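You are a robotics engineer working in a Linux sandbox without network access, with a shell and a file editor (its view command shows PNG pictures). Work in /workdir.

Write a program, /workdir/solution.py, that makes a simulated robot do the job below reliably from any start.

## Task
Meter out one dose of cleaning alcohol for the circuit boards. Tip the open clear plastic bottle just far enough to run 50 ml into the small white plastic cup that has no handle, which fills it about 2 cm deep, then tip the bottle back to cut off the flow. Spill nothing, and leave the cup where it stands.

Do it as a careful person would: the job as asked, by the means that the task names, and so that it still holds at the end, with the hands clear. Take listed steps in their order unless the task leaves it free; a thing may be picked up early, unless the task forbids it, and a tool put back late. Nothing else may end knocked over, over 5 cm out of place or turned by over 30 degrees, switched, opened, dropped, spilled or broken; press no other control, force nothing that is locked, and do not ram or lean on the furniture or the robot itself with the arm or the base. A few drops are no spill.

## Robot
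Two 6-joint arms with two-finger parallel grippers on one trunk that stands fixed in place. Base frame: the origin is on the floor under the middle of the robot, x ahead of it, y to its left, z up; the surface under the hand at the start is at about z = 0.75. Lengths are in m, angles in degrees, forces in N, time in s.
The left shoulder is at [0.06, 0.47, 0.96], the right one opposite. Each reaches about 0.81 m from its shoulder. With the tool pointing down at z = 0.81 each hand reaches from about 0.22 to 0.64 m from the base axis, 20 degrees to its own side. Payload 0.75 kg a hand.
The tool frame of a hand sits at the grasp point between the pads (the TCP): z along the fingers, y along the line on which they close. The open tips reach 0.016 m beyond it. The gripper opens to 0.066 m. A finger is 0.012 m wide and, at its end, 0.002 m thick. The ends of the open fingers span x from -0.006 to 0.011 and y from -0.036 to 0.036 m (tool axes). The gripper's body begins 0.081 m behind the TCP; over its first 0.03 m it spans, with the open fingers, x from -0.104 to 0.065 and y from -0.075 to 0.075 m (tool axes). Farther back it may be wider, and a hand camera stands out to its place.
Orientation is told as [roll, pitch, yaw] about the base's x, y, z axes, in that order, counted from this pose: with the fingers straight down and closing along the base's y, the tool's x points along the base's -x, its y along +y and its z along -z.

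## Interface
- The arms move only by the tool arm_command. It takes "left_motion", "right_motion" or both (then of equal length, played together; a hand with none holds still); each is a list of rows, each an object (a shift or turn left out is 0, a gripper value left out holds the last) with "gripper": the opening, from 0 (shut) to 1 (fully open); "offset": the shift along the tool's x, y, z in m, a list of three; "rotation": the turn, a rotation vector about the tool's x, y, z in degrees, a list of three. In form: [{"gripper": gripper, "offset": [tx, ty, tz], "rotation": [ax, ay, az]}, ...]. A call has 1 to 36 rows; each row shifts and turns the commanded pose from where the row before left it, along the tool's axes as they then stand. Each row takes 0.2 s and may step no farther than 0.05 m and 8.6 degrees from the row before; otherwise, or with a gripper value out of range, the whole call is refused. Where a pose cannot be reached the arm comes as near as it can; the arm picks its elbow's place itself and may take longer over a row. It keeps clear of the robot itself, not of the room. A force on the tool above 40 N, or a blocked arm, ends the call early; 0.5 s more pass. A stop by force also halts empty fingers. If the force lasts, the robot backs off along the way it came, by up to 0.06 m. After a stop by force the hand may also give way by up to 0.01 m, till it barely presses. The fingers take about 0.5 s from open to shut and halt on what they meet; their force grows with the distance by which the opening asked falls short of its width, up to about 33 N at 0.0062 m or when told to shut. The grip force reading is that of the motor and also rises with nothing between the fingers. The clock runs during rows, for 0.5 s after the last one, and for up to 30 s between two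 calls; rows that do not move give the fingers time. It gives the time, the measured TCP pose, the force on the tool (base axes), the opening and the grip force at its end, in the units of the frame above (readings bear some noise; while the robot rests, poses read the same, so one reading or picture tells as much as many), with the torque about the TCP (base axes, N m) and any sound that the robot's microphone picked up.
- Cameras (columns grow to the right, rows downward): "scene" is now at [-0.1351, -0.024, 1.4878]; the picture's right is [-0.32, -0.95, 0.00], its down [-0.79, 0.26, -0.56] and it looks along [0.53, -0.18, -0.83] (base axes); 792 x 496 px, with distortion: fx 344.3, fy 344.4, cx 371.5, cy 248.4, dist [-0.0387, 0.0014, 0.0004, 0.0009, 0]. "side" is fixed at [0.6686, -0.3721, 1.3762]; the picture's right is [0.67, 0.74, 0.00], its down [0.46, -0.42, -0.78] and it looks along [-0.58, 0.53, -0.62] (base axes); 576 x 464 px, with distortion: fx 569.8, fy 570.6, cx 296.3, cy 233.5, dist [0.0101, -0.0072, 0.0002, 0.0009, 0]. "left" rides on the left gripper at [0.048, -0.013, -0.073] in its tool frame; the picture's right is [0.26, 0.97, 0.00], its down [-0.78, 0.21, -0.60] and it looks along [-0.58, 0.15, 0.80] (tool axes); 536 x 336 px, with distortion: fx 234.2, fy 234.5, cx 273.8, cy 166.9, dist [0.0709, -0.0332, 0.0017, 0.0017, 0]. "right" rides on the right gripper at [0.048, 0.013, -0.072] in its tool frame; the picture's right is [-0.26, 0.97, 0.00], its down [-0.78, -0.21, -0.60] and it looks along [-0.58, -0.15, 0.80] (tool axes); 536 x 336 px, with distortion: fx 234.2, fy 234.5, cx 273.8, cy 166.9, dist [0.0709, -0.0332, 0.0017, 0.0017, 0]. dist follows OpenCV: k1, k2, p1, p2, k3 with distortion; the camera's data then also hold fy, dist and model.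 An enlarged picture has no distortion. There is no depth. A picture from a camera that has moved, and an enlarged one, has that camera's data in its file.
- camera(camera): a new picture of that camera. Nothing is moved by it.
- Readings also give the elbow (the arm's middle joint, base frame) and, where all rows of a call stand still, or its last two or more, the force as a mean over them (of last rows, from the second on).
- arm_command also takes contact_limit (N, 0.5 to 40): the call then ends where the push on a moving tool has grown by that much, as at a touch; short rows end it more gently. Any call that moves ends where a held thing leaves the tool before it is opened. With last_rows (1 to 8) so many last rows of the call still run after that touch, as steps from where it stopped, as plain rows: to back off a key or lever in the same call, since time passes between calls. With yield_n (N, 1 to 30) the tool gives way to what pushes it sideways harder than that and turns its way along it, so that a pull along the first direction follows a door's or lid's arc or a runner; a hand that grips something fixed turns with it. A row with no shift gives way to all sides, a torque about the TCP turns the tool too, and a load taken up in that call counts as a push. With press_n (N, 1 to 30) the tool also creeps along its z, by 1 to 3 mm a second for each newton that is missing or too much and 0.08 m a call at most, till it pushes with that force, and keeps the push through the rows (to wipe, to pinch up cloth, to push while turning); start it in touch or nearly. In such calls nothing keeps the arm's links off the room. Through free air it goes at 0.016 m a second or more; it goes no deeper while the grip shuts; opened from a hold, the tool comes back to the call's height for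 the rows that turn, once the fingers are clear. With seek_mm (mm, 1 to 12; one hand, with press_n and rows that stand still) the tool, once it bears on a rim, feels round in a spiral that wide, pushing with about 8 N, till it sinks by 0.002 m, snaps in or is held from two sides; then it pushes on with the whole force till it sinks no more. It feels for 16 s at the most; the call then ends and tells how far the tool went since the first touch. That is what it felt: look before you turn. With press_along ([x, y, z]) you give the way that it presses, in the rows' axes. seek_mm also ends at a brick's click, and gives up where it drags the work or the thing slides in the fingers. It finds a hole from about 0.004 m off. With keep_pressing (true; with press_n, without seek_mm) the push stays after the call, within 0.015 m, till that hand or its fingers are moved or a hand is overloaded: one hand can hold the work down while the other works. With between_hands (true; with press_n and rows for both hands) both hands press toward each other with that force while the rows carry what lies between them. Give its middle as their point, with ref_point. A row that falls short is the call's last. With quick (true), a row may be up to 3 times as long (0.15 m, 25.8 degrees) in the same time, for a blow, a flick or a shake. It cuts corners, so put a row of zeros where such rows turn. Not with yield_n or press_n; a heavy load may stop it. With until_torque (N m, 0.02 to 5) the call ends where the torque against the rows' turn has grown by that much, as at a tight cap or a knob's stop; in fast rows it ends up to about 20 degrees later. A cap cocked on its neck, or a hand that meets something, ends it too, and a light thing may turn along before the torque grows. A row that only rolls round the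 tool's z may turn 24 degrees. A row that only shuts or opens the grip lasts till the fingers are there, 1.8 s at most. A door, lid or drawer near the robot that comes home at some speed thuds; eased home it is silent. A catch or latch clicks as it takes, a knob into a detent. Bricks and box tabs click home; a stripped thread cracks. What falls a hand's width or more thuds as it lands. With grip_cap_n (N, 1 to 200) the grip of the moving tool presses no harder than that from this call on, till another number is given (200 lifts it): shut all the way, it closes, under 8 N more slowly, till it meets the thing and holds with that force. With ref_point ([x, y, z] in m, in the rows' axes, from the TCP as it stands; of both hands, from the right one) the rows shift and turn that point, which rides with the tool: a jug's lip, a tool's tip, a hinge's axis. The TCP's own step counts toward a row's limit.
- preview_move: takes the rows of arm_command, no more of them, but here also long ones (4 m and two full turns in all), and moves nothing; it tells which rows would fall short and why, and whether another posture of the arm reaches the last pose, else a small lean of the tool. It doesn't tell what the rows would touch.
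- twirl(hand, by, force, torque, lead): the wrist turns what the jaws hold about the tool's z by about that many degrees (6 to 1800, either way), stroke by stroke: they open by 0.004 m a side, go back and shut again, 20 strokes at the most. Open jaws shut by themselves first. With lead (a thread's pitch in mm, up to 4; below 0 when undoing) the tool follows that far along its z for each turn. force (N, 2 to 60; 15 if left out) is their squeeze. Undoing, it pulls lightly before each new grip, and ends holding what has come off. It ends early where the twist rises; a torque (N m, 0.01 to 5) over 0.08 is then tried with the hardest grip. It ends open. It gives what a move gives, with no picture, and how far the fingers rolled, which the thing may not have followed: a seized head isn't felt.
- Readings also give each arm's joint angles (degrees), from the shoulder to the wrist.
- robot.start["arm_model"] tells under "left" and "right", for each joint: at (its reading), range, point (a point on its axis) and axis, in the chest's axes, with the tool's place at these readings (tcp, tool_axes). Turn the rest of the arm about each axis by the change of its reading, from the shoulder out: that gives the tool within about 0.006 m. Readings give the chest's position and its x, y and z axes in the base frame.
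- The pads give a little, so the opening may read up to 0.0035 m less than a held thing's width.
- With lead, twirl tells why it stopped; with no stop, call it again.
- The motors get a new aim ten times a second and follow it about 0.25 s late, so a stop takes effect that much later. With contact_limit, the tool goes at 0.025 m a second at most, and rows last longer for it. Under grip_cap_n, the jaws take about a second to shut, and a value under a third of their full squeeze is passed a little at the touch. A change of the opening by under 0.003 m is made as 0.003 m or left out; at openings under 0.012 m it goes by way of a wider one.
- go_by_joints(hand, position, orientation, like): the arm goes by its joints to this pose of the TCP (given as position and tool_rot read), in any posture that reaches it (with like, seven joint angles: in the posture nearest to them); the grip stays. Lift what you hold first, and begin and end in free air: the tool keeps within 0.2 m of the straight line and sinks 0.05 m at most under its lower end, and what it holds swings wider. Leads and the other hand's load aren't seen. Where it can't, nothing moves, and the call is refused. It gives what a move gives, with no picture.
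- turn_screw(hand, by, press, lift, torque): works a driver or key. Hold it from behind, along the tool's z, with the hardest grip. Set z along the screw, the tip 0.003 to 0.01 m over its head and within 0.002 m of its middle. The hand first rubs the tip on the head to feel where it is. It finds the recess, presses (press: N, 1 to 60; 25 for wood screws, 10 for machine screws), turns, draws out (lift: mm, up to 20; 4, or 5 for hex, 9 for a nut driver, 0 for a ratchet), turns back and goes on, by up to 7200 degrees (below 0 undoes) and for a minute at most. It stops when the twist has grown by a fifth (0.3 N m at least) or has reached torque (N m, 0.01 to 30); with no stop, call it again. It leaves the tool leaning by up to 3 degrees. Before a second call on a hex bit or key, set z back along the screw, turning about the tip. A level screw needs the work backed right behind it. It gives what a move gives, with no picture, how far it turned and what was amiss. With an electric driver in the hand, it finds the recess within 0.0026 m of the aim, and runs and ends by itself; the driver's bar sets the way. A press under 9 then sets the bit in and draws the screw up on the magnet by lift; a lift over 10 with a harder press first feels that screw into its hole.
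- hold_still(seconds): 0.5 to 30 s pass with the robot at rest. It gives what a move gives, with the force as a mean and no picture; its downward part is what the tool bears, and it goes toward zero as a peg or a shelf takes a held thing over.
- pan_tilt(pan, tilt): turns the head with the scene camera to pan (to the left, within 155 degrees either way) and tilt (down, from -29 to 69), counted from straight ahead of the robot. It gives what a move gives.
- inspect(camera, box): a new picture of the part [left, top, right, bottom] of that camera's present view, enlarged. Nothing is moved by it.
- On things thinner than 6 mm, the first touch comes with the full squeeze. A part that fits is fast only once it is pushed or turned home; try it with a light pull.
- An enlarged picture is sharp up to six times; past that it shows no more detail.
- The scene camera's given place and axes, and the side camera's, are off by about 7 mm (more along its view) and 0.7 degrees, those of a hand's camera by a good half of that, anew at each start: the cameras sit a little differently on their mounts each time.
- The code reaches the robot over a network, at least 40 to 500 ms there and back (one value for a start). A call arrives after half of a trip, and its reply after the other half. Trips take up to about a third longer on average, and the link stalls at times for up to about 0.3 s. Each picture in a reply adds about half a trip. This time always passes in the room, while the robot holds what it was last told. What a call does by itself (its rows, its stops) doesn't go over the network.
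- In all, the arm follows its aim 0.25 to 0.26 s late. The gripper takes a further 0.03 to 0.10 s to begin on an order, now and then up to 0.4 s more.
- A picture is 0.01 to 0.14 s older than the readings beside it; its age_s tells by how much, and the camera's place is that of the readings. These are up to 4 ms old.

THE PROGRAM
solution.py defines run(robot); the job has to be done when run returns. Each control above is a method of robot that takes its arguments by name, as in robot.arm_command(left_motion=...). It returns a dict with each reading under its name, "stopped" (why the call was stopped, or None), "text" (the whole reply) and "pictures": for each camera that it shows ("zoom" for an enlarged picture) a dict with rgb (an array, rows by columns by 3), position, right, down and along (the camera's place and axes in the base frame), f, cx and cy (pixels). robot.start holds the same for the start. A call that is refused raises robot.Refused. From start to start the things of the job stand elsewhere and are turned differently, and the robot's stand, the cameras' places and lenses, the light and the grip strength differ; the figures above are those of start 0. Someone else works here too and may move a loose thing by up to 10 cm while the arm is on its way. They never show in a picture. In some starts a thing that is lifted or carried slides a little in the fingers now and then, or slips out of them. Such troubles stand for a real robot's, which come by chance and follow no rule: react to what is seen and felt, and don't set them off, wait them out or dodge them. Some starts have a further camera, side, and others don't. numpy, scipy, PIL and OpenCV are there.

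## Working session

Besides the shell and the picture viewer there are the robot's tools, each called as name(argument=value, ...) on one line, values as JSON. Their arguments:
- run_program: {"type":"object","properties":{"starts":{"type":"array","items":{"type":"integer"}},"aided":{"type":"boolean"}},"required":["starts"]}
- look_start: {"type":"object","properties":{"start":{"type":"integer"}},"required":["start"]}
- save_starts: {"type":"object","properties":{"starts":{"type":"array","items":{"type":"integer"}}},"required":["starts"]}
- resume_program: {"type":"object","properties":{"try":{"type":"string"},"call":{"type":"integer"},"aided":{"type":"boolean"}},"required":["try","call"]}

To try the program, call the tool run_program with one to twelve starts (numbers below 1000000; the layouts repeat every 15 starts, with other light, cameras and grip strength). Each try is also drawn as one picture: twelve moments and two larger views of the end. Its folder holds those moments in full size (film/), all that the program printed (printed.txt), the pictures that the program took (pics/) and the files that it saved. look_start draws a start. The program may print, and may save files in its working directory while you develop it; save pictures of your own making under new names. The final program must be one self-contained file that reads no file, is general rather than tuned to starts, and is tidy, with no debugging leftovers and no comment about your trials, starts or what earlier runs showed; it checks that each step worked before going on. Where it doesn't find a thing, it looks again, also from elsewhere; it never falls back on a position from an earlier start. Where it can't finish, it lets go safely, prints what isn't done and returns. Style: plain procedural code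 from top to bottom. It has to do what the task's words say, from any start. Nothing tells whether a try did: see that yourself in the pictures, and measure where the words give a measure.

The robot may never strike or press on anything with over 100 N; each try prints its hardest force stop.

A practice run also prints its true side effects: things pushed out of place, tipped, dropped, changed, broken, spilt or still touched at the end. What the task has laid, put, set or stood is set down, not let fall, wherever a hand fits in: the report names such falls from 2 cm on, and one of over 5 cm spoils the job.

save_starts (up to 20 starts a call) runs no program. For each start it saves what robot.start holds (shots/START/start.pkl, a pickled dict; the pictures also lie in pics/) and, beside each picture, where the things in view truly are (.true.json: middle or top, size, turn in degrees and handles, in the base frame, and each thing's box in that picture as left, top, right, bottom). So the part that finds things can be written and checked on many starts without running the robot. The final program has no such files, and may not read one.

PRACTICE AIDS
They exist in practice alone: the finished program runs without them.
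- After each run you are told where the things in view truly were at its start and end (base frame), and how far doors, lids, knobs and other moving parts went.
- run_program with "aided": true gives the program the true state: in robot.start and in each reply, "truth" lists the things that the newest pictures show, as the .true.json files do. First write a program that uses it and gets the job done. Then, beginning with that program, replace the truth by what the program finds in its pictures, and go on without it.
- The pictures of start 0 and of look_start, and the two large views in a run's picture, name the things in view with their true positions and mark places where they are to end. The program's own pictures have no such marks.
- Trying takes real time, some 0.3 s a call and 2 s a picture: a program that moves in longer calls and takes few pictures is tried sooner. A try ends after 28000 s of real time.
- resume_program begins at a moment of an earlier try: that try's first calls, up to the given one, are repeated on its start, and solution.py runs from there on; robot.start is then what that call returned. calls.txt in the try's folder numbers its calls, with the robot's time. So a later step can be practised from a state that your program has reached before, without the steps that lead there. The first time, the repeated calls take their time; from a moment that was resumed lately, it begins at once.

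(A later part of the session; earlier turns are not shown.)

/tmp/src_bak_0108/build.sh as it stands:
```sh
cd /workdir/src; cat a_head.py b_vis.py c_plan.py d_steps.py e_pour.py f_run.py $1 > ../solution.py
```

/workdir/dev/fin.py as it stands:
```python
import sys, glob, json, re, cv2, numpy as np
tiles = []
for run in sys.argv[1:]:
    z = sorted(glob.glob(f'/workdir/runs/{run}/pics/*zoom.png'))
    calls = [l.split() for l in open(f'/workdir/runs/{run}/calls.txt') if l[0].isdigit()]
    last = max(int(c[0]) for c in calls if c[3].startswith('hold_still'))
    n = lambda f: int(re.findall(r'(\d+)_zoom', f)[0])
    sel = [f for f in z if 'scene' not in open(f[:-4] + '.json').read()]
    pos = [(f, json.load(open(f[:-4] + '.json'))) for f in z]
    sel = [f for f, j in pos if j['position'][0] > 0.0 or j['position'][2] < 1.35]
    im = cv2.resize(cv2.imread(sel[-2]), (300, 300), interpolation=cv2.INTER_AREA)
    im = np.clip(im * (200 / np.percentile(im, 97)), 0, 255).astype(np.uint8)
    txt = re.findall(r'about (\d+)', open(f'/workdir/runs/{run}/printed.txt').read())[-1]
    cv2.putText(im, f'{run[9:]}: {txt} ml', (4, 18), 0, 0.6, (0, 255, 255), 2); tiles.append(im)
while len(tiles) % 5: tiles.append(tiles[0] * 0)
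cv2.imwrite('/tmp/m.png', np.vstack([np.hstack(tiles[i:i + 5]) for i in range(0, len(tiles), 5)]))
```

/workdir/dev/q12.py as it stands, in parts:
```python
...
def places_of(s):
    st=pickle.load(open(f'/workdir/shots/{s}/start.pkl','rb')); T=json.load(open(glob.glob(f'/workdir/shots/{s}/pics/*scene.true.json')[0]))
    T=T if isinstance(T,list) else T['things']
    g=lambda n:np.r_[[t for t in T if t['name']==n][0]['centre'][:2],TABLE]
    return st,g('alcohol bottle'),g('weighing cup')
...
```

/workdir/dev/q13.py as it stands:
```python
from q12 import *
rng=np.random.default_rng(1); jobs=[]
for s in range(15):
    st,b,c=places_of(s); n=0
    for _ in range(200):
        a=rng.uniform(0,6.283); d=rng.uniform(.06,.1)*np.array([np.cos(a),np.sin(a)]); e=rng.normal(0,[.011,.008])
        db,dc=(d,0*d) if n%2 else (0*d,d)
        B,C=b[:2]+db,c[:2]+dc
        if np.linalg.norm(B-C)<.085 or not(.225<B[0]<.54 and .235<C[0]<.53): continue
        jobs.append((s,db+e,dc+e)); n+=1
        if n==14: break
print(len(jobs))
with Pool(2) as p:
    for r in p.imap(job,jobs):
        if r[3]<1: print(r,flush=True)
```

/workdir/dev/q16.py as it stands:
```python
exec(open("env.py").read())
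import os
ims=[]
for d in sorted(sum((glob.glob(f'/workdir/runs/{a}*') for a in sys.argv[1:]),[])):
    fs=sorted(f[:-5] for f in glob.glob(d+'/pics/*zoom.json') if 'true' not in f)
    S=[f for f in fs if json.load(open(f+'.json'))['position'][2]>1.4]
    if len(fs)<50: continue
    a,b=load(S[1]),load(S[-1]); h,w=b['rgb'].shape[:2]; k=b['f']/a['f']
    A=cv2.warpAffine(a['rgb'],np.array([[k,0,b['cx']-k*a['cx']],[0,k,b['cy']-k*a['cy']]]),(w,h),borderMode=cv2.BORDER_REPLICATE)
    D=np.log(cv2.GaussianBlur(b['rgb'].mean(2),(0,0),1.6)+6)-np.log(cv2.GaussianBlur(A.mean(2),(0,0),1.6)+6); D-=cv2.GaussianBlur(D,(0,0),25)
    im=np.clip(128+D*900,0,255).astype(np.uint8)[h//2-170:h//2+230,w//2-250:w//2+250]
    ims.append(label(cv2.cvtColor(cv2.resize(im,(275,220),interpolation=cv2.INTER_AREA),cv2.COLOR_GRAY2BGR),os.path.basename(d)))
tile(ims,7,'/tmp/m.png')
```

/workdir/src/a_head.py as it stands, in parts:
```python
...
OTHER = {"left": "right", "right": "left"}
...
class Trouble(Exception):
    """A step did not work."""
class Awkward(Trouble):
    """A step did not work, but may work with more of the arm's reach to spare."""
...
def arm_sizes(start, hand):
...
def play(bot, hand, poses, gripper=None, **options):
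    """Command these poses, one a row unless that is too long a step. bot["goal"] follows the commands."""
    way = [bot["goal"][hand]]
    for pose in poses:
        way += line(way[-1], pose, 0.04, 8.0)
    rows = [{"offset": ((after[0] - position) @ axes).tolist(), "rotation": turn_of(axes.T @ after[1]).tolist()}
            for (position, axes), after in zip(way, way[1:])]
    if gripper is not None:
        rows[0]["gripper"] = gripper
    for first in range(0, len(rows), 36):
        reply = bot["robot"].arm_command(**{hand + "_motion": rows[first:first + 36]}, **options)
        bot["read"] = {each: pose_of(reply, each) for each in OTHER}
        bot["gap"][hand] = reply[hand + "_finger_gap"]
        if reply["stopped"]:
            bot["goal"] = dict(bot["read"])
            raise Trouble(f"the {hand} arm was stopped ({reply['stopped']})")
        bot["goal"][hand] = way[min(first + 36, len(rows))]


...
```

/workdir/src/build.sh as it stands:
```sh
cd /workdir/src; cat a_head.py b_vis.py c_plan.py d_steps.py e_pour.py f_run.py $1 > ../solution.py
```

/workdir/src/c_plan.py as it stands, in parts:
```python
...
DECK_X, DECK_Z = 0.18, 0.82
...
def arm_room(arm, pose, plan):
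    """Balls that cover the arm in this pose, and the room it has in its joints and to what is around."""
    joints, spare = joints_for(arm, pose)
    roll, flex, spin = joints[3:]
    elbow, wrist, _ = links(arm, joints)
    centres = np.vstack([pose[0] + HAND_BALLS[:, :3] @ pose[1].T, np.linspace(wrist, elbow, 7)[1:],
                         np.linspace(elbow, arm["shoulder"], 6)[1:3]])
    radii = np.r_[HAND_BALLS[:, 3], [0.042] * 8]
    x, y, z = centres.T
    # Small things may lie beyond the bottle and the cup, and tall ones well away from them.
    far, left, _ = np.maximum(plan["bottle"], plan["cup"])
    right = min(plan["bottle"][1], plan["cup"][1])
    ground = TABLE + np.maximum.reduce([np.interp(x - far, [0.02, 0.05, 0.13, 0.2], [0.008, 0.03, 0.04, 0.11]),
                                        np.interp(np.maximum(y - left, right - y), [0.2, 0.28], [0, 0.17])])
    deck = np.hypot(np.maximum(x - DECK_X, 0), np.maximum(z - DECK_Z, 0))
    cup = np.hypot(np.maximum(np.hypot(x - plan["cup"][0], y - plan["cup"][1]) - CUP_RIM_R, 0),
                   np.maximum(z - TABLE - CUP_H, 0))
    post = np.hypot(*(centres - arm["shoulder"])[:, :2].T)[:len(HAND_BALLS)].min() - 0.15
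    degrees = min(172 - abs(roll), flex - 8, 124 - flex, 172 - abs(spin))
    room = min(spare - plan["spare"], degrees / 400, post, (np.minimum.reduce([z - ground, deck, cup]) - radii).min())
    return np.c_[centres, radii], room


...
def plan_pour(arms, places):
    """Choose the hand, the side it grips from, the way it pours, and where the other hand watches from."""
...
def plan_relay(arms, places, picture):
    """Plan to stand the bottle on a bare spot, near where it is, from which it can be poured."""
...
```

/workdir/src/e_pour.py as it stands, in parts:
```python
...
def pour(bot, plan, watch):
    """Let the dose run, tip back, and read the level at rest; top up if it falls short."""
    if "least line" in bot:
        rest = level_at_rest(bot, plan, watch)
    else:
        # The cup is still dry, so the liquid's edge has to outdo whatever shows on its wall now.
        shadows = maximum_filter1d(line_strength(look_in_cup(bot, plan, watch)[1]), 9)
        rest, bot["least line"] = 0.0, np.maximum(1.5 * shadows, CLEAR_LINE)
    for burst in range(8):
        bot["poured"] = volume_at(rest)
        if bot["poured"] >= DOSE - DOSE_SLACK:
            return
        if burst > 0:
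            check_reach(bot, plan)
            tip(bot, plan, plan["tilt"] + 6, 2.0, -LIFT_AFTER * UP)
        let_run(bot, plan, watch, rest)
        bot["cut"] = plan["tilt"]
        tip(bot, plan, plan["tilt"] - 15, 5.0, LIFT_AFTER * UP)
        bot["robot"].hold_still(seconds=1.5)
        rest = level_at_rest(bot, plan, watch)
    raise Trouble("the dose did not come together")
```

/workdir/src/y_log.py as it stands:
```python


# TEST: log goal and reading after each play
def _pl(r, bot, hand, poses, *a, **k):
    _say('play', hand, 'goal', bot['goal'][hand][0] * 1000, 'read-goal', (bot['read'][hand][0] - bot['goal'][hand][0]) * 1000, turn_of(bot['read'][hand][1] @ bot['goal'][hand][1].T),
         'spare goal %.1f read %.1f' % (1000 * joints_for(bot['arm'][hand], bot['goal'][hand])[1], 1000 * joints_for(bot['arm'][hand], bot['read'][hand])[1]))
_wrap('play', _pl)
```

```bash
cd /workdir/runs; grep -c "out of reach" */log.txt | grep -v ":0"; echo; grep -h "TEXT" */log.txt | sed -E 's/^ *[0-9.]+ TEXT //; s/[-0-9.]+/N/g' | cut -c1-200 | sort | uniq -c | sort -rn | head -20; ls */log.txt | wc -l; cat ../dev/q11.py
```

```text
011_start7/log.txt:7
039_start81006/log.txt:5

      7 ['right hand out of reach, approached as far as the arm can: row N (row N: joint N at its end (N is at the shoulder); short by N m and N degrees)', "right joints allow a turn about the tool's z of: [N
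      7 ["left joints allow a turn about the tool's z of: [N, N]", 'stopped in row N (left hand): the held thing left the tool; the commanded pose is now the measured one']
      6 ["right joints allow a turn about the tool's z of: [N, N]", 'stops so far: N, the hardest at N N', 'stopped in row N (right hand): the force on the tool passed its limit at N N (the readings are from 
      5 ["left hand out of reach, approached as far as the arm can: row N (row N: the arm would meet the robot's body; short by N m and N degrees)", "left joints allow a turn about the tool's z of: [N, N]"]
      4 ["right joints allow a turn about the tool's z of: [N, N]", 'stopped in row N (right hand): the held thing left the tool; the commanded pose is now the measured one']
      2 ["left joints allow a turn about the tool's z of: [N, N]", 'stops so far: N, the hardest at N N', 'stopped in row N (left hand): the force on the tool passed its limit at N N (the readings are from af
      1 ["left joints allow a turn about the tool's z of: [N, N]", 'stops so far: N, the hardest at N N', 'stopped in row N (left hand): the held thing left the tool; the commanded pose is now the measured on
66
exec(open("env.py").read())
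def places_of(s):
    st=pickle.load(open(f'/workdir/shots/{s}/start.pkl','rb')); T=json.load(open(glob.glob(f'/workdir/shots/{s}/pics/*scene.true.json')[0]))
    T=T if isinstance(T,list) else T['things']
    g=lambda n:np.r_[[t for t in T if t['name']==n][0]['centre'][:2],TABLE]
    return st,dict(bottle=g('alcohol bottle'),cup=g('weighing cup'),spare=0.016)
def cupgap(balls,cup):
    x,y,z,r=balls.T
    return np.hypot(np.maximum(np.hypot(x-cup[0],y-cup[1])-CUP_RIM_R,0),np.maximum(z-TABLE-CUP_H,0))-r
if __name__=='__main__':
  for s in range(15):
    st,pl=places_of(s); arms={h:arm_sizes(st,h) for h in OTHER}; p=plan_pour(arms,pl)
    if not p: print(s,None); continue
    row=[]
    for tilt in (0,20,30,40,50,60,70,80,90,100):
        f,ax=tipped(p,tilt); b=arm_room(arms[p['hand']],hold_pose(level_grip(),f,ax),p)[0]; g=cupgap(b,p['cup'])
        row.append('%3.0f(%d)/%2.0f'%(g.min()*1000,g.argmin(),cupgap(bottle_balls(f,ax[:,2]),p['cup']).min()*1000))
    print('%2d %5s %4d %4d %3d'%(s,p['hand'],p['azimuth'],p['toward'],p['twist']),' '.join(row))
```

```bash
cd /workdir/src; python - <<'E'
s=open('a_head.py').read()
s=s.replace('''    for first in range(0, len(rows), 36):
        reply''','''    fell_short = False
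    for first in range(0, len(rows), 36):
        reply''')
s=s.replace('''        bot["goal"][hand] = way[min(first + 36, len(rows))]
''','''        # Where a pose can't be reached, the robot's own command goes no farther than the hand.
        fell_short = fell_short or "out of reach" in reply["text"]
        bot["goal"][hand] = bot["read"][hand] if fell_short else way[min(first + 36, len(rows))]
''')
open('a_head.py','w').write(s)
s=open('c_plan.py').read()
s=s.replace('''    deck = np.hypot(np.maximum(x - DECK_X, 0), np.maximum(z - DECK_Z, 0))
''','''    deck = np.hypot(np.maximum(x - DECK_X, 0), np.maximum(z - DECK_Z, 0)) - plan["spare"] / 2
''')
open('c_plan.py','w').write(s)
s=open('e_pour.py').read()
s=s.replace('raise Trouble("the dose did not come together")','raise Awkward("the dose did not come together")')
open('e_pour.py','w').write(s)
E
cd ../dev; cat > q18.py <<'E'
from q12 import *
old=dict(globals()); exec(open(sorted(glob.glob('/tmp/src_bak_*'))[-1]+'/c_plan.py').read(),old)
def desc(p): return None if p is None else (p['hand'][0],p['azimuth'],p.get('toward'),p.get('twist'))
def nxt(arms,b,c,st):
    for share,mt in ((1.0, 0), (0.55, 0), (0.55, 80), (0.15, 0), (0.15, 80)):
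        pl=dict(bottle=b,cup=c,spare=share*.016); pl['most turn']=mt
        p=plan_pour(arms,pl) or plan_relay(arms,pl,st['pictures']['scene'])
        if p: return share,p
    return 0,None
def j(a):
    s,d=a; st,b,c=places_of(s); d=np.r_[d,0]; arms={h:arm_sizes(st,h) for h in OTHER}
    sh,p=nxt(arms,b+d,c+d,st)
    return s,d[:2],desc(old['plan_pour'](arms,dict(bottle=b+d,cup=c+d,spare=.016))),sh,desc(p),p and p.get('target')
if __name__=='__main__':
    jobs=[(s,d) for s in range(15) for d in ([0,0],[.012,0],[-.012,0])]+[(6,[x,y]) for x in (-.025,-.012,.003,.015,.028) for y in (-.015,.015)]
    with Pool(2) as p:
        for r in p.imap(j,jobs):
            if r[2]!=r[4]: print(*r,flush=True)
E
time timeout 570 python q18.py; grep -h "out of reach" ../runs/011_start7/log.txt | cut -c1-230 | head -4
```

```text
0 [0 0] ('r', 20, 105, 60) 1.0 ('r', -30, 105, 60) None
0 [-0.012  0.   ] ('r', -30, 105, 60) 1.0 ('r', -40, 105, 60) None
6 [0 0] ('l', -110, -75, 30) 1.0 ('r', 120, None, None) (array([ 0.33, -0.15,  0.75]), 120)
6 [-0.012  0.   ] None 0.55 ('r', 140, 120, 30) None
7 [0.012 0.   ] None 1.0 ('r', 10, None, None) (array([ 0.42, -0.06,  0.75]), 10)
9 [-0.012  0.   ] ('r', 70, 150, 30) 1.0 ('l', -80, -90, 30) None
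10 [0 0] None 1.0 ('r', 110, None, None) (array([ 0.36, -0.15,  0.75]), 110)
10 [0.012 0.   ] None 1.0 ('r', 110, None, None) (array([ 0.36, -0.15,  0.75]), 110)
14 [-0.012  0.   ] ('l', -90, -15, 45) 1.0 ('l', -100, -15, 45) None
6 [-0.025 -0.015] ('r', 150, 120, 30) 1.0 ('r', 170, 120, 30) None
6 [-0.025  0.015] None 0.55 ('r', 160, None, None) (array([ 0.3 , -0.12,  0.75]), 130)
6 [-0.012 -0.015] ('r', 140, 120, 30) 1.0 ('r', 150, 120, 30) None
6 [-0.012  0.015] None 0.55 ('r', 130, None, None) (array([ 0.3 , -0.12,  0.75]), 130)
6 [ 0.003 -0.015] ('l', -100, -75, 30) 1.0 ('r', 110, None, None) (array([ 0.33, -0.15,  0.75]), 110)
6 [ 0.015 -0.015] ('l', -90, -75, 30) 1.0 ('l', -100, -75, 30) None
6 [0.015 0.015] ('l', -100, -75, 30) 1.0 ('l', -110, -75, 30) None
 99.0 TEXT ['right hand out of reach, approached as far as the arm can: row 1 (row 1: joint 2 at its end (1 is at the shoulder); short by 0.003 m and 1.0 degrees)', "right joints allow a turn about the tool's z of: [130.0, -210.0]
100.3 TEXT ['right hand out of reach, approached as far as the arm can: row 2 (row 2: joint 2 at its end (1 is at the shoulder); short by 0.003 m and 1.0 degrees)', "right joints allow a turn about the tool's z of: [130.0, -210.0]
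101.3 TEXT ['right hand out of reach, approached as far as the arm can: row 1 (row 1: joint 2 at its end (1 is at the shoulder); short by 0.003 m and 1.0 degrees)', "right joints allow a turn about the tool's z of: [130.0, -210.0]
102.4 TEXT ['right hand out of reach, approached as far as the arm can: row 1 (row 1: joint 2 at its end (1 is at the shoulder); short by 0.005 m and 1.0 degrees)', "right joints allow a turn about the tool's z of: [130.0, -210.0]
real	0m55.539s
user	1m49.315s
sys	0m0.152s
```

```bash
cd /workdir/src; cat > y_thin.py <<'E'


# TEST: the first plan is made with a thin margin to the deck
_np, _K = next_plan, []
def next_plan(bot, b, c):
    global DECK_X
    _K.append(1)
    if len(_K) == 1: DECK_X -= 0.012
    try: return _np(bot, b, c)
    finally: DECK_X = 0.18
E
sh build.sh "dbg.py y_log.py y_thin.py"
```

```text
(no output)
```

run_program(starts=[81006])

```text
start 81006: the program ran to its end; ended at 275 s after 256 calls; force stops 0; side effects: none; picture: runs/040_start81006/film.png
truly, at the start (base frame, m): alcohol bottle middle [0.241, -0.202, 0.819], turned 147.0 degrees; weighing cup middle [0.283, 0.118, 0.778], turned -143.0 degrees; rechargeable cell middle [0.517, 0.073, 0.761], turned -106.0 degrees; rechargeable cell middle [0.524, 0.097, 0.761], turned -100.0 degrees; rechargeable cell middle [0.525, 0.127, 0.761], turned -104.0 degrees; lid middle [0.35, -0.3, 0.758], turned -90.0 degrees; cell tray middle [0.526, 0.112, 0.755], turned -101.0 degrees; test button middle [0.527, -0.039, 0.769], slid to -0.0 (shut 0.0, open 0.003); rechargeable cell middle [0.537, 0.15, 0.761], turned -97.0 degrees; cell tester middle [0.532, -0.018, 0.764], turned -81.0 degrees; cell charger middle [0.525, -0.135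, 0.764], turned -95.0 degrees; pliers middle [0.5, 0.275, 0.758], turned -76.0 degrees; charger switch middle [0.56, -0.172, 0.774], turned to -0.0 degrees (shut 0.0, open 40.0); steel dish middle [0.532, -0.27, 0.766], turned -90.0 degrees; mug middle [0.61, 0.25, 0.797], turned -50.0 degrees; circuit board middle [0.505, -0.395, 0.762], turned -86.0 degrees
truly, at the end (base frame, m): alcohol bottle middle [0.241, -0.202, 0.819], turned 147.0 degrees; weighing cup middle [0.283, 0.118, 0.778], turned -143.0 degrees; wide clear box lid middle [0.325, 0.631, 0.928], turned -89.0 degrees; lid middle [0.35, -0.3, 0.758], turned -90.0 degrees; keypad double zero key middle [0.494, 0.402, 0.77], slid to -0.0 (shut 0.0, open 0.003); keypad dot key middle [0.494, 0.421, 0.77], slid to -0.0 (shut 0.0, open 0.003); keypad zero key middle [0.493, 0.45, 0.77], slid to -0.0 (shut 0.0, open 0.003); circuit board middle [0.505, -0.395, 0.762], turned -86.0 degrees; keypad ok key middle [0.513, 0.403, 0.77], slid to -0.0 (shut 0.0, open 0.003); pliers middle [0.5, 0.275, 0.758], turned -76.0 degrees; keypad three key middle [0.513, 0.422, 0.77], slid to -0.0 (shut 0.0, open 0.003); keypad two key middle [0.513, 0.441, 0.77], slid to -0.0 (shut 0.0, open 0.003); wide clear box middle [0.324, 0.631, 0.85], turned -89.0 degrees; forward arrow key middle [0.493, 0.483, 0.77], slid to -0.0 (shut 0.0, open 0.003); keypad one key middle [0.512, 0.46, 0.77], slid to -0.0 (shut 0.0, open 0.003); keypad equals key middle [0.532, 0.403, 0.77], slid to -0.0 (shut 0.0, open 0.003)
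truly, parts that move: test button slides from 0 (shut) to 3 (open) mm: -0 at the start, -0 to -0 on the way, -0 at the end; charger switch turns from 0 (shut) to 40 (open) degrees: -0 at the start, -0 to -0 on the way, -0 at the end; keypad double zero key slides from 0 (shut) to 3 (open) mm: -0 at the start, -0 to -0 on the way, -0 at the end; keypad dot key slides from 0 (shut) to 3 (open) mm: -0 at the start, -0 to -0 on the way, -0 at the end; keypad zero key slides from 0 (shut) to 3 (open) mm: -0 at the start, -0 to -0 on the way, -0 at the end; keypad ok key slides from 0 (shut) to 3 (open) mm: -0 at the start, -0 to -0 on the way, -0 at the end; keypad three key slides from 0 (shut) to 3 (open) mm: -0 at the start, -0 to -0 on the way, -0 at the end; keypad two key slides from 0 (shut) to 3 (open) mm: -0 at the start, -0 to -0 on the way, -0 at the end
Starting over: the fingers could not be lined up with the bottle.
Done: the cup holds about 48 ml, and the bottle stands in its place.
```

```bash
cd /workdir/runs/040_start81006; grep -E "plan|found|put|TEXT|let_go|goal \[ 300" log.txt | cut -c1-170 | head -40
```

```text
  4.6 play left goal [ 300.  360. 1060.] read-goal [ 0.9 -1.  -3.6] [-0.6  0.9  0.1] spare goal 206.5 read 207.0
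  8.1 play right goal [ 300. -360. 1060.] read-goal [ 3.   0.9 -1.8] [ 0.4  0.4 -0.3] spare goal 206.4 read 205.2
  9.8 found [ 243.4 -206.8  750. ] [287.9 117.6 750. ]
  9.8 plan {'hand': 'left', 'azimuth': -100, 'toward': -75, 'twist': 30, 'spare': 0.032}
 29.1 TEXT ["left hand out of reach, approached as far as the arm can: row 1 (row 1: the arm would meet the robot's body; short by 0.003 m and 0.0 degrees)", "left joints
 30.3 TEXT ["left hand out of reach, approached as far as the arm can: row 1 (row 1: the arm would meet the robot's body; short by 0.006 m and 0.0 degrees)", "left joints
 31.5 TEXT ["left hand out of reach, approached as far as the arm can: row 1 (row 1: the arm would meet the robot's body; short by 0.006 m and 0.0 degrees)", "left joints
 32.6 TEXT ["left hand out of reach, approached as far as the arm can: row 1 (row 1: the arm would meet the robot's body; short by 0.007 m and 0.0 degrees)", "left joints
 33.8 TEXT ["left hand out of reach, approached as far as the arm can: row 1 (row 1: the arm would meet the robot's body; short by 0.006 m and 0.0 degrees)", "left joints
 34.9 play right goal [ 300. -360. 1060.] read-goal [ 0.5 -0.9 -1.5] [ 0.4  0.5 -0.4] spare goal 206.4 read 206.8
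 44.0 play left goal [ 300.  360. 1060.] read-goal [-1.2 -2.8 -7.8] [-0.8  0.7  0. ] spare goal 206.5 read 211.6
 45.2 found [ 243.5 -206.8  750. ] [287.9 117.6 750. ]
 45.2 plan {'hand': 'right', 'azimuth': 120, 'target': (array([ 300., -120.,  750.]), 120), 'spare': 0.021}
 85.5 put [-3.2 -0.6 -6.6] [0.7 0.6 5.5]
 95.2 play right goal [ 300. -360. 1060.] read-goal [ 3.3  0.1 -4.1] [ 0.3  0.7 -0.1] spare goal 206.4 read 206.3
 96.4 found [ 301.2 -115.8  750. ] [287.9 117.6 750. ]
 96.4 plan {'hand': 'left', 'azimuth': -100, 'toward': -90, 'twist': 30, 'spare': 0.042}
199.2 play right goal [ 300. -360. 1060.] read-goal [ 2.7  0.7 -2.3] [ 0.2  0.1 -0. ] spare goal 206.4 read 206.3
215.8 put [ 1.  -0.7 -0.5] [-1.4 -1.5  0.9]
224.3 play left goal [ 300.  360. 1060.] read-goal [ 1.2 -3.7 -8.4] [-0.5  0.8 -0.4] spare goal 206.5 read 209.9
225.5 found [ 301.7 -117.4  750. ] [287.9 117.6 750. ]
225.5 plan {'hand': 'right', 'azimuth': 120, 'target': (array([ 243.5, -206.8,  750. ]), 120), 'spare': 0.021}
261.9 put [-0.4  0.4 -3.2] [0.6 1.3 4.3]
272.0 play right goal [ 300. -360. 1060.] read-goal [-0.3 -0.8 -6.4] [0.5 1.2 0.2] spare goal 206.4 read 209.5
273.2 found [ 243.1 -206.8  750. ] [287.9 117.6 750. ]
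```

```bash
cd /workdir/dev; python fin.py $(cd ../runs; ls -d 038_* | grep -v 81006) 040_start81006; cp /tmp/m.png /tmp/m1.png; python q16.py 038 040; cp /tmp/m.png /tmp/m2.png
```

```text
(no output)
```

View /tmp/m1.png

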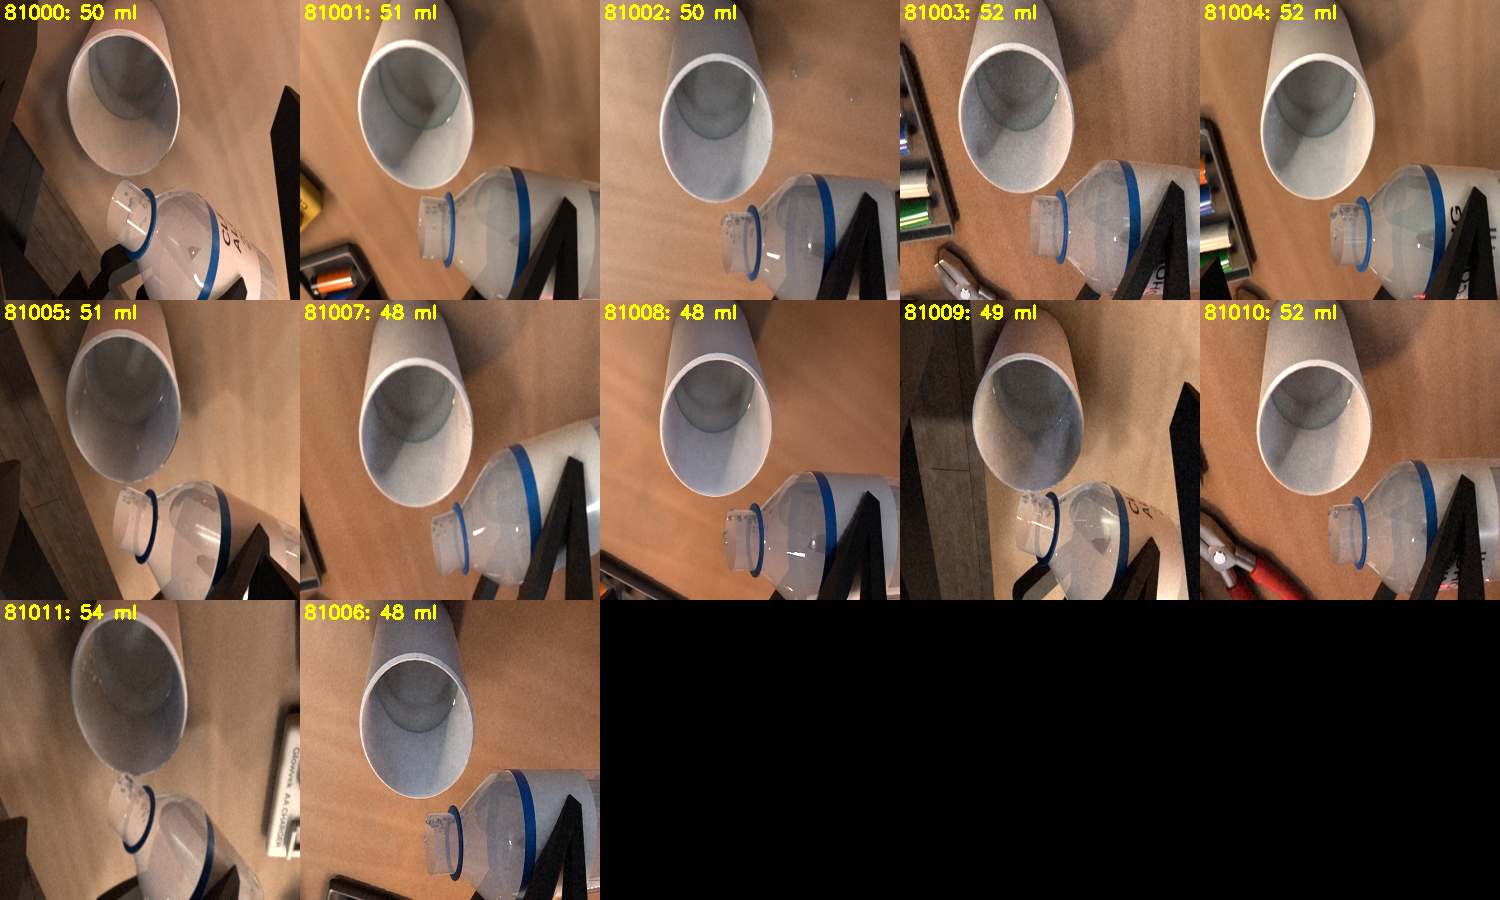

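View /workdir/runs/038_start81004/film.png

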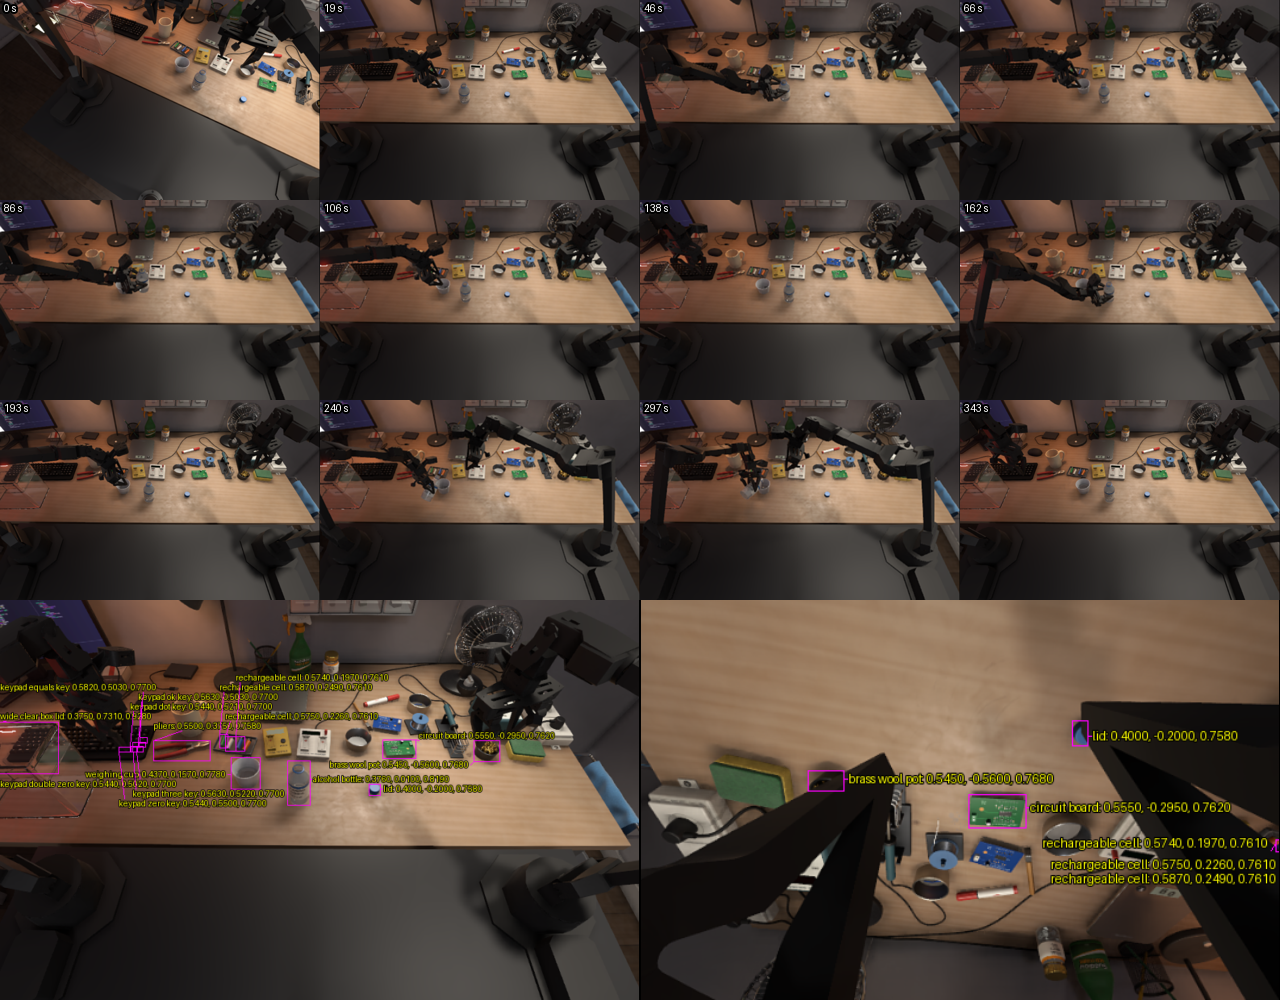

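```bash
cd /workdir/src; python - <<'E'
s=open('c_plan.py').read()
print([l for l in s.splitlines() if 'spare' in l])
E
sed -n '/^def play/,/^def move/p' a_head.py; cd ../dev; (timeout 500 python q13.py | grep -c NONE)
```

```text
['    joints, spare = joints_for(arm, pose)', '    deck = np.hypot(np.maximum(x - DECK_X, 0), np.maximum(z - DECK_Z, 0)) - plan["spare"] / 2', '    room = min(spare - plan["spare"], degrees / 400, post, (np.minimum.reduce([z - ground, deck, cup]) - radii).min())', '            plan = dict(places, toward=toward, twist=twist, spare=2 * places["spare"])', '    watcher, bodies, plan = OTHER[hand], {}, dict(plan, spare=0.0)', '        if plan and plan_pour(arms, dict(places, bottle=spot, spare=1.3 * places["spare"])):']
def play(bot, hand, poses, gripper=None, **options):
    """Command these poses, one a row unless that is too long a step. bot["goal"] follows the commands."""
    way = [bot["goal"][hand]]
    for pose in poses:
        way += line(way[-1], pose, 0.04, 8.0)
    rows = [{"offset": ((after[0] - position) @ axes).tolist(), "rotation": turn_of(axes.T @ after[1]).tolist()}
            for (position, axes), after in zip(way, way[1:])]
    if gripper is not None:
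        rows[0]["gripper"] = gripper
    fell_short = False
    for first in range(0, len(rows), 36):
        reply = bot["robot"].arm_command(**{hand + "_motion": rows[first:first + 36]}, **options)
        bot["read"] = {each: pose_of(reply, each) for each in OTHER}
        bot["gap"][hand] = reply[hand + "_finger_gap"]
        if reply["stopped"]:
            bot["goal"] = dict(bot["read"])
            raise Trouble(f"the {hand} arm was stopped ({reply['stopped']})")
        # Where a pose can't be reached, the robot's own command goes no farther than the hand.
        fell_short = fell_short or "out of reach" in reply["text"]
        bot["goal"][hand] = bot["read"][hand] if fell_short else way[min(first + 36, len(rows))]


def move(bot, hand, pose, step=0.02, turn=5.0):
1
```

```bash
cd /workdir/src; python - <<'E'
s=open('c_plan.py').read()
s=s.replace('''    deck = np.hypot(''','''    # The things may stand a little off the plan, so there has to be room to spare at the deck and in reach.
    deck = np.hypot(''')
open('c_plan.py','w').write(s)
E
sh build.sh; cp ../solution.py final_copy.txt; md5sum ../solution.py; python -c "
import ast;s=open('/workdir/solution.py').read();ast.parse(s);print(max(map(len,s.splitlines())),'DEBUG' in s,'TEST' in s)"
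```

```text
ee86d1a99ebaef4219d26e7243dc9776  ../solution.py
118 False False
```

run_program(starts=[82506,82521,82512,82513,82514,82509,82508,82502,82500,82507,82510,82505])

```text
start 82506: the program ran to its end; ended at 332 s after 300 calls; force stops 0; side effects: none; picture: runs/041_start82506/film.png
truly, at the start (base frame, m): alcohol bottle middle [0.241, -0.202, 0.819], turned 147.0 degrees; weighing cup middle [0.283, 0.118, 0.778], turned -143.0 degrees; rechargeable cell middle [0.517, 0.073, 0.761], turned -106.0 degrees; rechargeable cell middle [0.524, 0.097, 0.761], turned -100.0 degrees; rechargeable cell middle [0.525, 0.126, 0.761], turned -104.0 degrees; cell tray middle [0.526, 0.111, 0.755], turned -101.0 degrees; rechargeable cell middle [0.537, 0.149, 0.761], turned -97.0 degrees; pliers middle [0.5, 0.275, 0.758], turned -76.0 degrees; cell tester middle [0.532, -0.018, 0.764], turned -81.0 degrees; test button middle [0.527, -0.039, 0.769], slid to -0.0 (shut 0.0, open 0.003); lid middle [0.35, -0.3, 0.758], turned -90.0 degrees; mug middle [0.61, 0.25, 0.797], turned -50.0 degrees; cell charger middle [0.525, -0.135, 0.764], turned -95.0 degrees; keypad double zero key middle [0.494, 0.402, 0.77], slid to -0.0 (shut 0.0, open 0.003); keypad ok key middle [0.513, 0.403, 0.77], slid to -0.0 (shut 0.0, open 0.003); keypad dot key middle [0.494, 0.421, 0.77], slid to -0.0 (shut 0.0, open 0.003)
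truly, at the end (base frame, m): alcohol bottle middle [0.241, -0.202, 0.819], turned 138.0 degrees; weighing cup middle [0.283, 0.118, 0.778], turned -143.0 degrees; wide clear box lid middle [0.325, 0.631, 0.928], turned -89.0 degrees; lid middle [0.35, -0.3, 0.758], turned -90.0 degrees; keypad double zero key middle [0.494, 0.402, 0.77], slid to -0.0 (shut 0.0, open 0.003); keypad dot key middle [0.494, 0.421, 0.77], slid to -0.0 (shut 0.0, open 0.003); circuit board middle [0.505, -0.395, 0.762], turned -86.0 degrees; keypad zero key middle [0.494, 0.45, 0.77], slid to -0.0 (shut 0.0, open 0.003); keypad ok key middle [0.513, 0.403, 0.77], slid to -0.0 (shut 0.0, open 0.003); keypad three key middle [0.513, 0.422, 0.77], slid to -0.0 (shut 0.0, open 0.003); pliers middle [0.5, 0.275, 0.758], turned -76.0 degrees; wide clear box middle [0.325, 0.631, 0.85], turned -89.0 degrees; keypad two key middle [0.513, 0.441, 0.77], slid to -0.0 (shut 0.0, open 0.003); forward arrow key middle [0.493, 0.483, 0.77], slid to -0.0 (shut 0.0, open 0.003); keypad one key middle [0.512, 0.46, 0.77], slid to -0.0 (shut 0.0, open 0.003); keypad equals key middle [0.532, 0.403, 0.77], slid to -0.0 (shut 0.0, open 0.003)
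truly, parts that move: test button slides from 0 (shut) to 3 (open) mm: -0 at the start, -0 to -0 on the way, -0 at the end; keypad double zero key slides from 0 (shut) to 3 (open) mm: -0 at the start, -0 to -0 on the way, -0 at the end; keypad ok key slides from 0 (shut) to 3 (open) mm: -0 at the start, -0 to -0 on the way, -0 at the end; keypad dot key slides from 0 (shut) to 3 (open) mm: -0 at the start, -0 to -0 on the way, -0 at the end; keypad zero key slides from 0 (shut) to 3 (open) mm: -0 at the start, -0 to -0 on the way, -0 at the end; keypad three key slides from 0 (shut) to 3 (open) mm: -0 at the start, -0 to -0 on the way, -0 at the end; keypad two key slides from 0 (shut) to 3 (open) mm: -0 at the start, -0 to -0 on the way, -0 at the end; forward arrow key slides from 0 (shut) to 3 (open) mm: -0 at the start, -0 to -0 on the way, -0 at the end
Starting over: the bottle has slid in the fingers.
Starting over: the bottle has slid in the fingers.
Done: the cup holds about 51 ml, and the bottle stands in its place.

start 82521: the program ran to its end; ended at 220 s after 152 calls; force stops 0; side effects: none; picture: runs/041_start82521/film.png
truly, at the start (base frame, m): alcohol bottle middle [0.241, -0.202, 0.819], turned 147.0 degrees; weighing cup middle [0.283, 0.118, 0.778], turned -143.0 degrees; rechargeable cell middle [0.517, 0.073, 0.761], turned -106.0 degrees; rechargeable cell middle [0.524, 0.097, 0.761], turned -100.0 degrees; rechargeable cell middle [0.525, 0.127, 0.761], turned -104.0 degrees; cell tray middle [0.526, 0.112, 0.755], turned -101.0 degrees; rechargeable cell middle [0.537, 0.15, 0.761], turned -97.0 degrees; pliers middle [0.5, 0.275, 0.758], turned -76.0 degrees; cell tester middle [0.532, -0.018, 0.764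], turned -81.0 degrees; test button middle [0.527, -0.039, 0.769], slid to -0.0 (shut 0.0, open 0.003); lid middle [0.35, -0.3, 0.758], turned -90.0 degrees; mug middle [0.61, 0.25, 0.797], turned -50.0 degrees; cell charger middle [0.525, -0.135, 0.764], turned -95.0 degrees; keypad double zero key middle [0.494, 0.402, 0.77], slid to -0.0 (shut 0.0, open 0.003); charger switch middle [0.56, -0.172, 0.774], turned to -0.0 degrees (shut 0.0, open 40.0); keypad ok key middle [0.513, 0.403, 0.77], slid to -0.0 (shut 0.0, open 0.003)
truly, at the end (base frame, m): alcohol bottle middle [0.241, -0.202, 0.819], turned 146.0 degrees; weighing cup middle [0.283, 0.118, 0.778], turned -143.0 degrees; wide clear box lid middle [0.325, 0.631, 0.928], turned -89.0 degrees; lid middle [0.35, -0.3, 0.758], turned -90.0 degrees; keypad double zero key middle [0.494, 0.402, 0.77], slid to -0.0 (shut 0.0, open 0.003); keypad dot key middle [0.494, 0.421, 0.77], slid to -0.0 (shut 0.0, open 0.003); circuit board middle [0.505, -0.395, 0.762], turned -86.0 degrees; keypad zero key middle [0.493, 0.45, 0.77], slid to -0.0 (shut 0.0, open 0.003); keypad ok key middle [0.513, 0.403, 0.77], slid to -0.0 (shut 0.0, open 0.003); pliers middle [0.5, 0.275, 0.758], turned -76.0 degrees; keypad three key middle [0.513, 0.422, 0.77], slid to -0.0 (shut 0.0, open 0.003); keypad two key middle [0.513, 0.441, 0.77], slid to -0.0 (shut 0.0, open 0.003); forward arrow key middle [0.493, 0.483, 0.77], slid to -0.0 (shut 0.0, open 0.003); wide clear box middle [0.324, 0.631, 0.85], turned -89.0 degrees; keypad one key middle [0.512, 0.46, 0.77], slid to -0.0 (shut 0.0, open 0.003); keypad equals key middle [0.532, 0.403, 0.77], slid to -0.0 (shut 0.0, open 0.003)
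truly, parts that move: test button slides from 0 (shut) to 3 (open) mm: -0 at the start, -0 to -0 on the way, -0 at the end; keypad double zero key slides from 0 (shut) to 3 (open) mm: -0 at the start, -0 to -0 on the way, -0 at the end; charger switch turns from 0 (shut) to 40 (open) degrees: -0 at the start, -0 to -0 on the way, -0 at the end; keypad ok key slides from 0 (shut) to 3 (open) mm: -0 at the start, -0 to -0 on the way, -0 at the end; keypad dot key slides from 0 (shut) to 3 (open) mm: -0 at the start, -0 to -0 on the way, -0 at the end; keypad zero key slides from 0 (shut) to 3 (open) mm: -0 at the start, -0 to -0 on the way, -0 at the end; keypad three key slides from 0 (shut) to 3 (open) mm: -0 at the start, -0 to -0 on the way, -0 at the end; keypad two key slides from 0 (shut) to 3 (open) mm: -0 at the start, -0 to -0 on the way, -0 at the end
Done: the cup holds about 50 ml, and the bottle stands in its place.

start 82512: the program ran to its end; ended at 171 s after 164 calls; force stops 0; side effects: none; picture: runs/041_start82512/film.png
truly, at the start (base frame, m): alcohol bottle middle [0.438, -0.015, 0.819], turned 4.0 degrees; weighing cup middle [0.446, 0.172, 0.778], turned -93.0 degrees; pliers middle [0.55, 0.375, 0.758], turned -76.0 degrees; keypad double zero key middle [0.544, 0.502, 0.77], slid to -0.0 (shut 0.0, open 0.003); mug middle [0.66, 0.35, 0.797], turned -50.0 degrees; keypad ok key middle [0.563, 0.503, 0.77], slid to -0.0 (shut 0.0, open 0.003); keypad dot key middle [0.544, 0.521, 0.77], slid to -0.0 (shut 0.0, open 0.003); rechargeable cell middle [0.587, 0.25, 0.761], turned -97.0 degrees; keypad equals key middle [0.582, 0.503, 0.77], slid to -0.0 (shut 0.0, open 0.003); keypad three key middle [0.563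, 0.522, 0.77], slid to -0.0 (shut 0.0, open 0.003); rechargeable cell middle [0.575, 0.227, 0.761], turned -104.0 degrees; keypad plus key middle [0.601, 0.503, 0.77], slid to -0.0 (shut 0.0, open 0.003); keypad six key middle [0.582, 0.522, 0.77], slid to -0.0 (shut 0.0, open 0.003); keypad zero key middle [0.543, 0.55, 0.77], slid to -0.0 (shut 0.0, open 0.003); keypad two key middle [0.563, 0.541, 0.77], slid to -0.0 (shut 0.0, open 0.003); keypad nine key middle [0.601, 0.522, 0.77], slid to -0.0 (shut 0.0, open 0.003)
truly, at the end (base frame, m): alcohol bottle middle [0.438, -0.017, 0.819], turned 5.0 degrees; weighing cup middle [0.446, 0.172, 0.778], turned -93.0 degrees; lid middle [0.4, -0.2, 0.758], turned -90.0 degrees; pliers middle [0.55, 0.375, 0.758], turned -76.0 degrees; circuit board middle [0.555, -0.295, 0.762], turned -86.0 degrees; wide clear box lid middle [0.375, 0.731, 0.928], turned -89.0 degrees; keypad double zero key middle [0.544, 0.502, 0.77], slid to -0.0 (shut 0.0, open 0.003); keypad dot key middle [0.544, 0.521, 0.77], slid to -0.0 (shut 0.0, open 0.003); keypad ok key middle [0.563, 0.503, 0.77], slid to -0.0 (shut 0.0, open 0.003); keypad three key middle [0.563, 0.522, 0.77], slid to -0.0 (shut 0.0, open 0.003); keypad zero key middle [0.543, 0.55, 0.77], slid to -0.0 (shut 0.0, open 0.003); rechargeable cell middle [0.575, 0.227, 0.761], turned -104.0 degrees; rechargeable cell middle [0.587, 0.25, 0.761], turned -97.0 degrees; keypad equals key middle [0.582, 0.503, 0.77], slid to -0.0 (shut 0.0, open 0.003); brass wool pot middle [0.545, -0.56, 0.768], turned -90.0 degrees; keypad two key middle [0.563, 0.541, 0.77], slid to -0.0 (shut 0.0, open 0.003)
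truly, parts that move: keypad double zero key slides from 0 (shut) to 3 (open) mm: -0 at the start, -0 to -0 on the way, -0 at the end; keypad ok key slides from 0 (shut) to 3 (open) mm: -0 at the start, -0 to -0 on the way, -0 at the end; keypad dot key slides from 0 (shut) to 3 (open) mm: -0 at the start, -0 to -0 on the way, -0 at the end; keypad equals key slides from 0 (shut) to 3 (open) mm: -0 at the start, -0 to -0 on the way, -0 at the end; keypad three key slides from 0 (shut) to 3 (open) mm: -0 at the start, -0 to -0 on the way, -0 at the end; keypad plus key slides from 0 (shut) to 3 (open) mm: -0 at the start, -0 to -0 on the way, -0 at the end; keypad six key slides from 0 (shut) to 3 (open) mm: -0 at the start, -0 to -0 on the way, -0 at the end; keypad zero key slides from 0 (shut) to 3 (open) mm: -0 at the start, -0 to -0 on the way, -0 at the end
Done: the cup holds about 51 ml, and the bottle stands in its place.

start 82513: the program ran to its end; ended at 146 s after 201 calls; force stops 0; side effects: none; picture: runs/041_start82513/film.png
truly, at the start (base frame, m): alcohol bottle middle [0.477, -0.215, 0.819], turned 158.0 degrees; weighing cup middle [0.307, 0.006, 0.778], turned 90.0 degrees; lid middle [0.4, -0.25, 0.758], turned -90.0 degrees; circuit board middle [0.555, -0.345, 0.762], turned -86.0 degrees; test button middle [0.577, 0.011, 0.769], slid to -0.0 (shut 0.0, open 0.003); rechargeable cell middle [0.567, 0.123, 0.761], turned -106.0 degrees; steel dish middle [0.582, -0.22, 0.766], turned -90.0 degrees; cell tester middle [0.582, 0.032, 0.764], turned -81.0 degrees; rechargeable cell middle [0.574, 0.147, 0.761], turned -100.0 degrees; rechargeable cell middle [0.575, 0.177, 0.761], turned -104.0 degrees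; cell tray middle [0.576, 0.162, 0.755], turned -101.0 degrees; cell charger middle [0.575, -0.085, 0.764], turned -95.0 degrees; rechargeable cell middle [0.587, 0.2, 0.761], turned -97.0 degrees; charger switch middle [0.61, -0.122, 0.774], turned to -0.0 degrees (shut 0.0, open 40.0)
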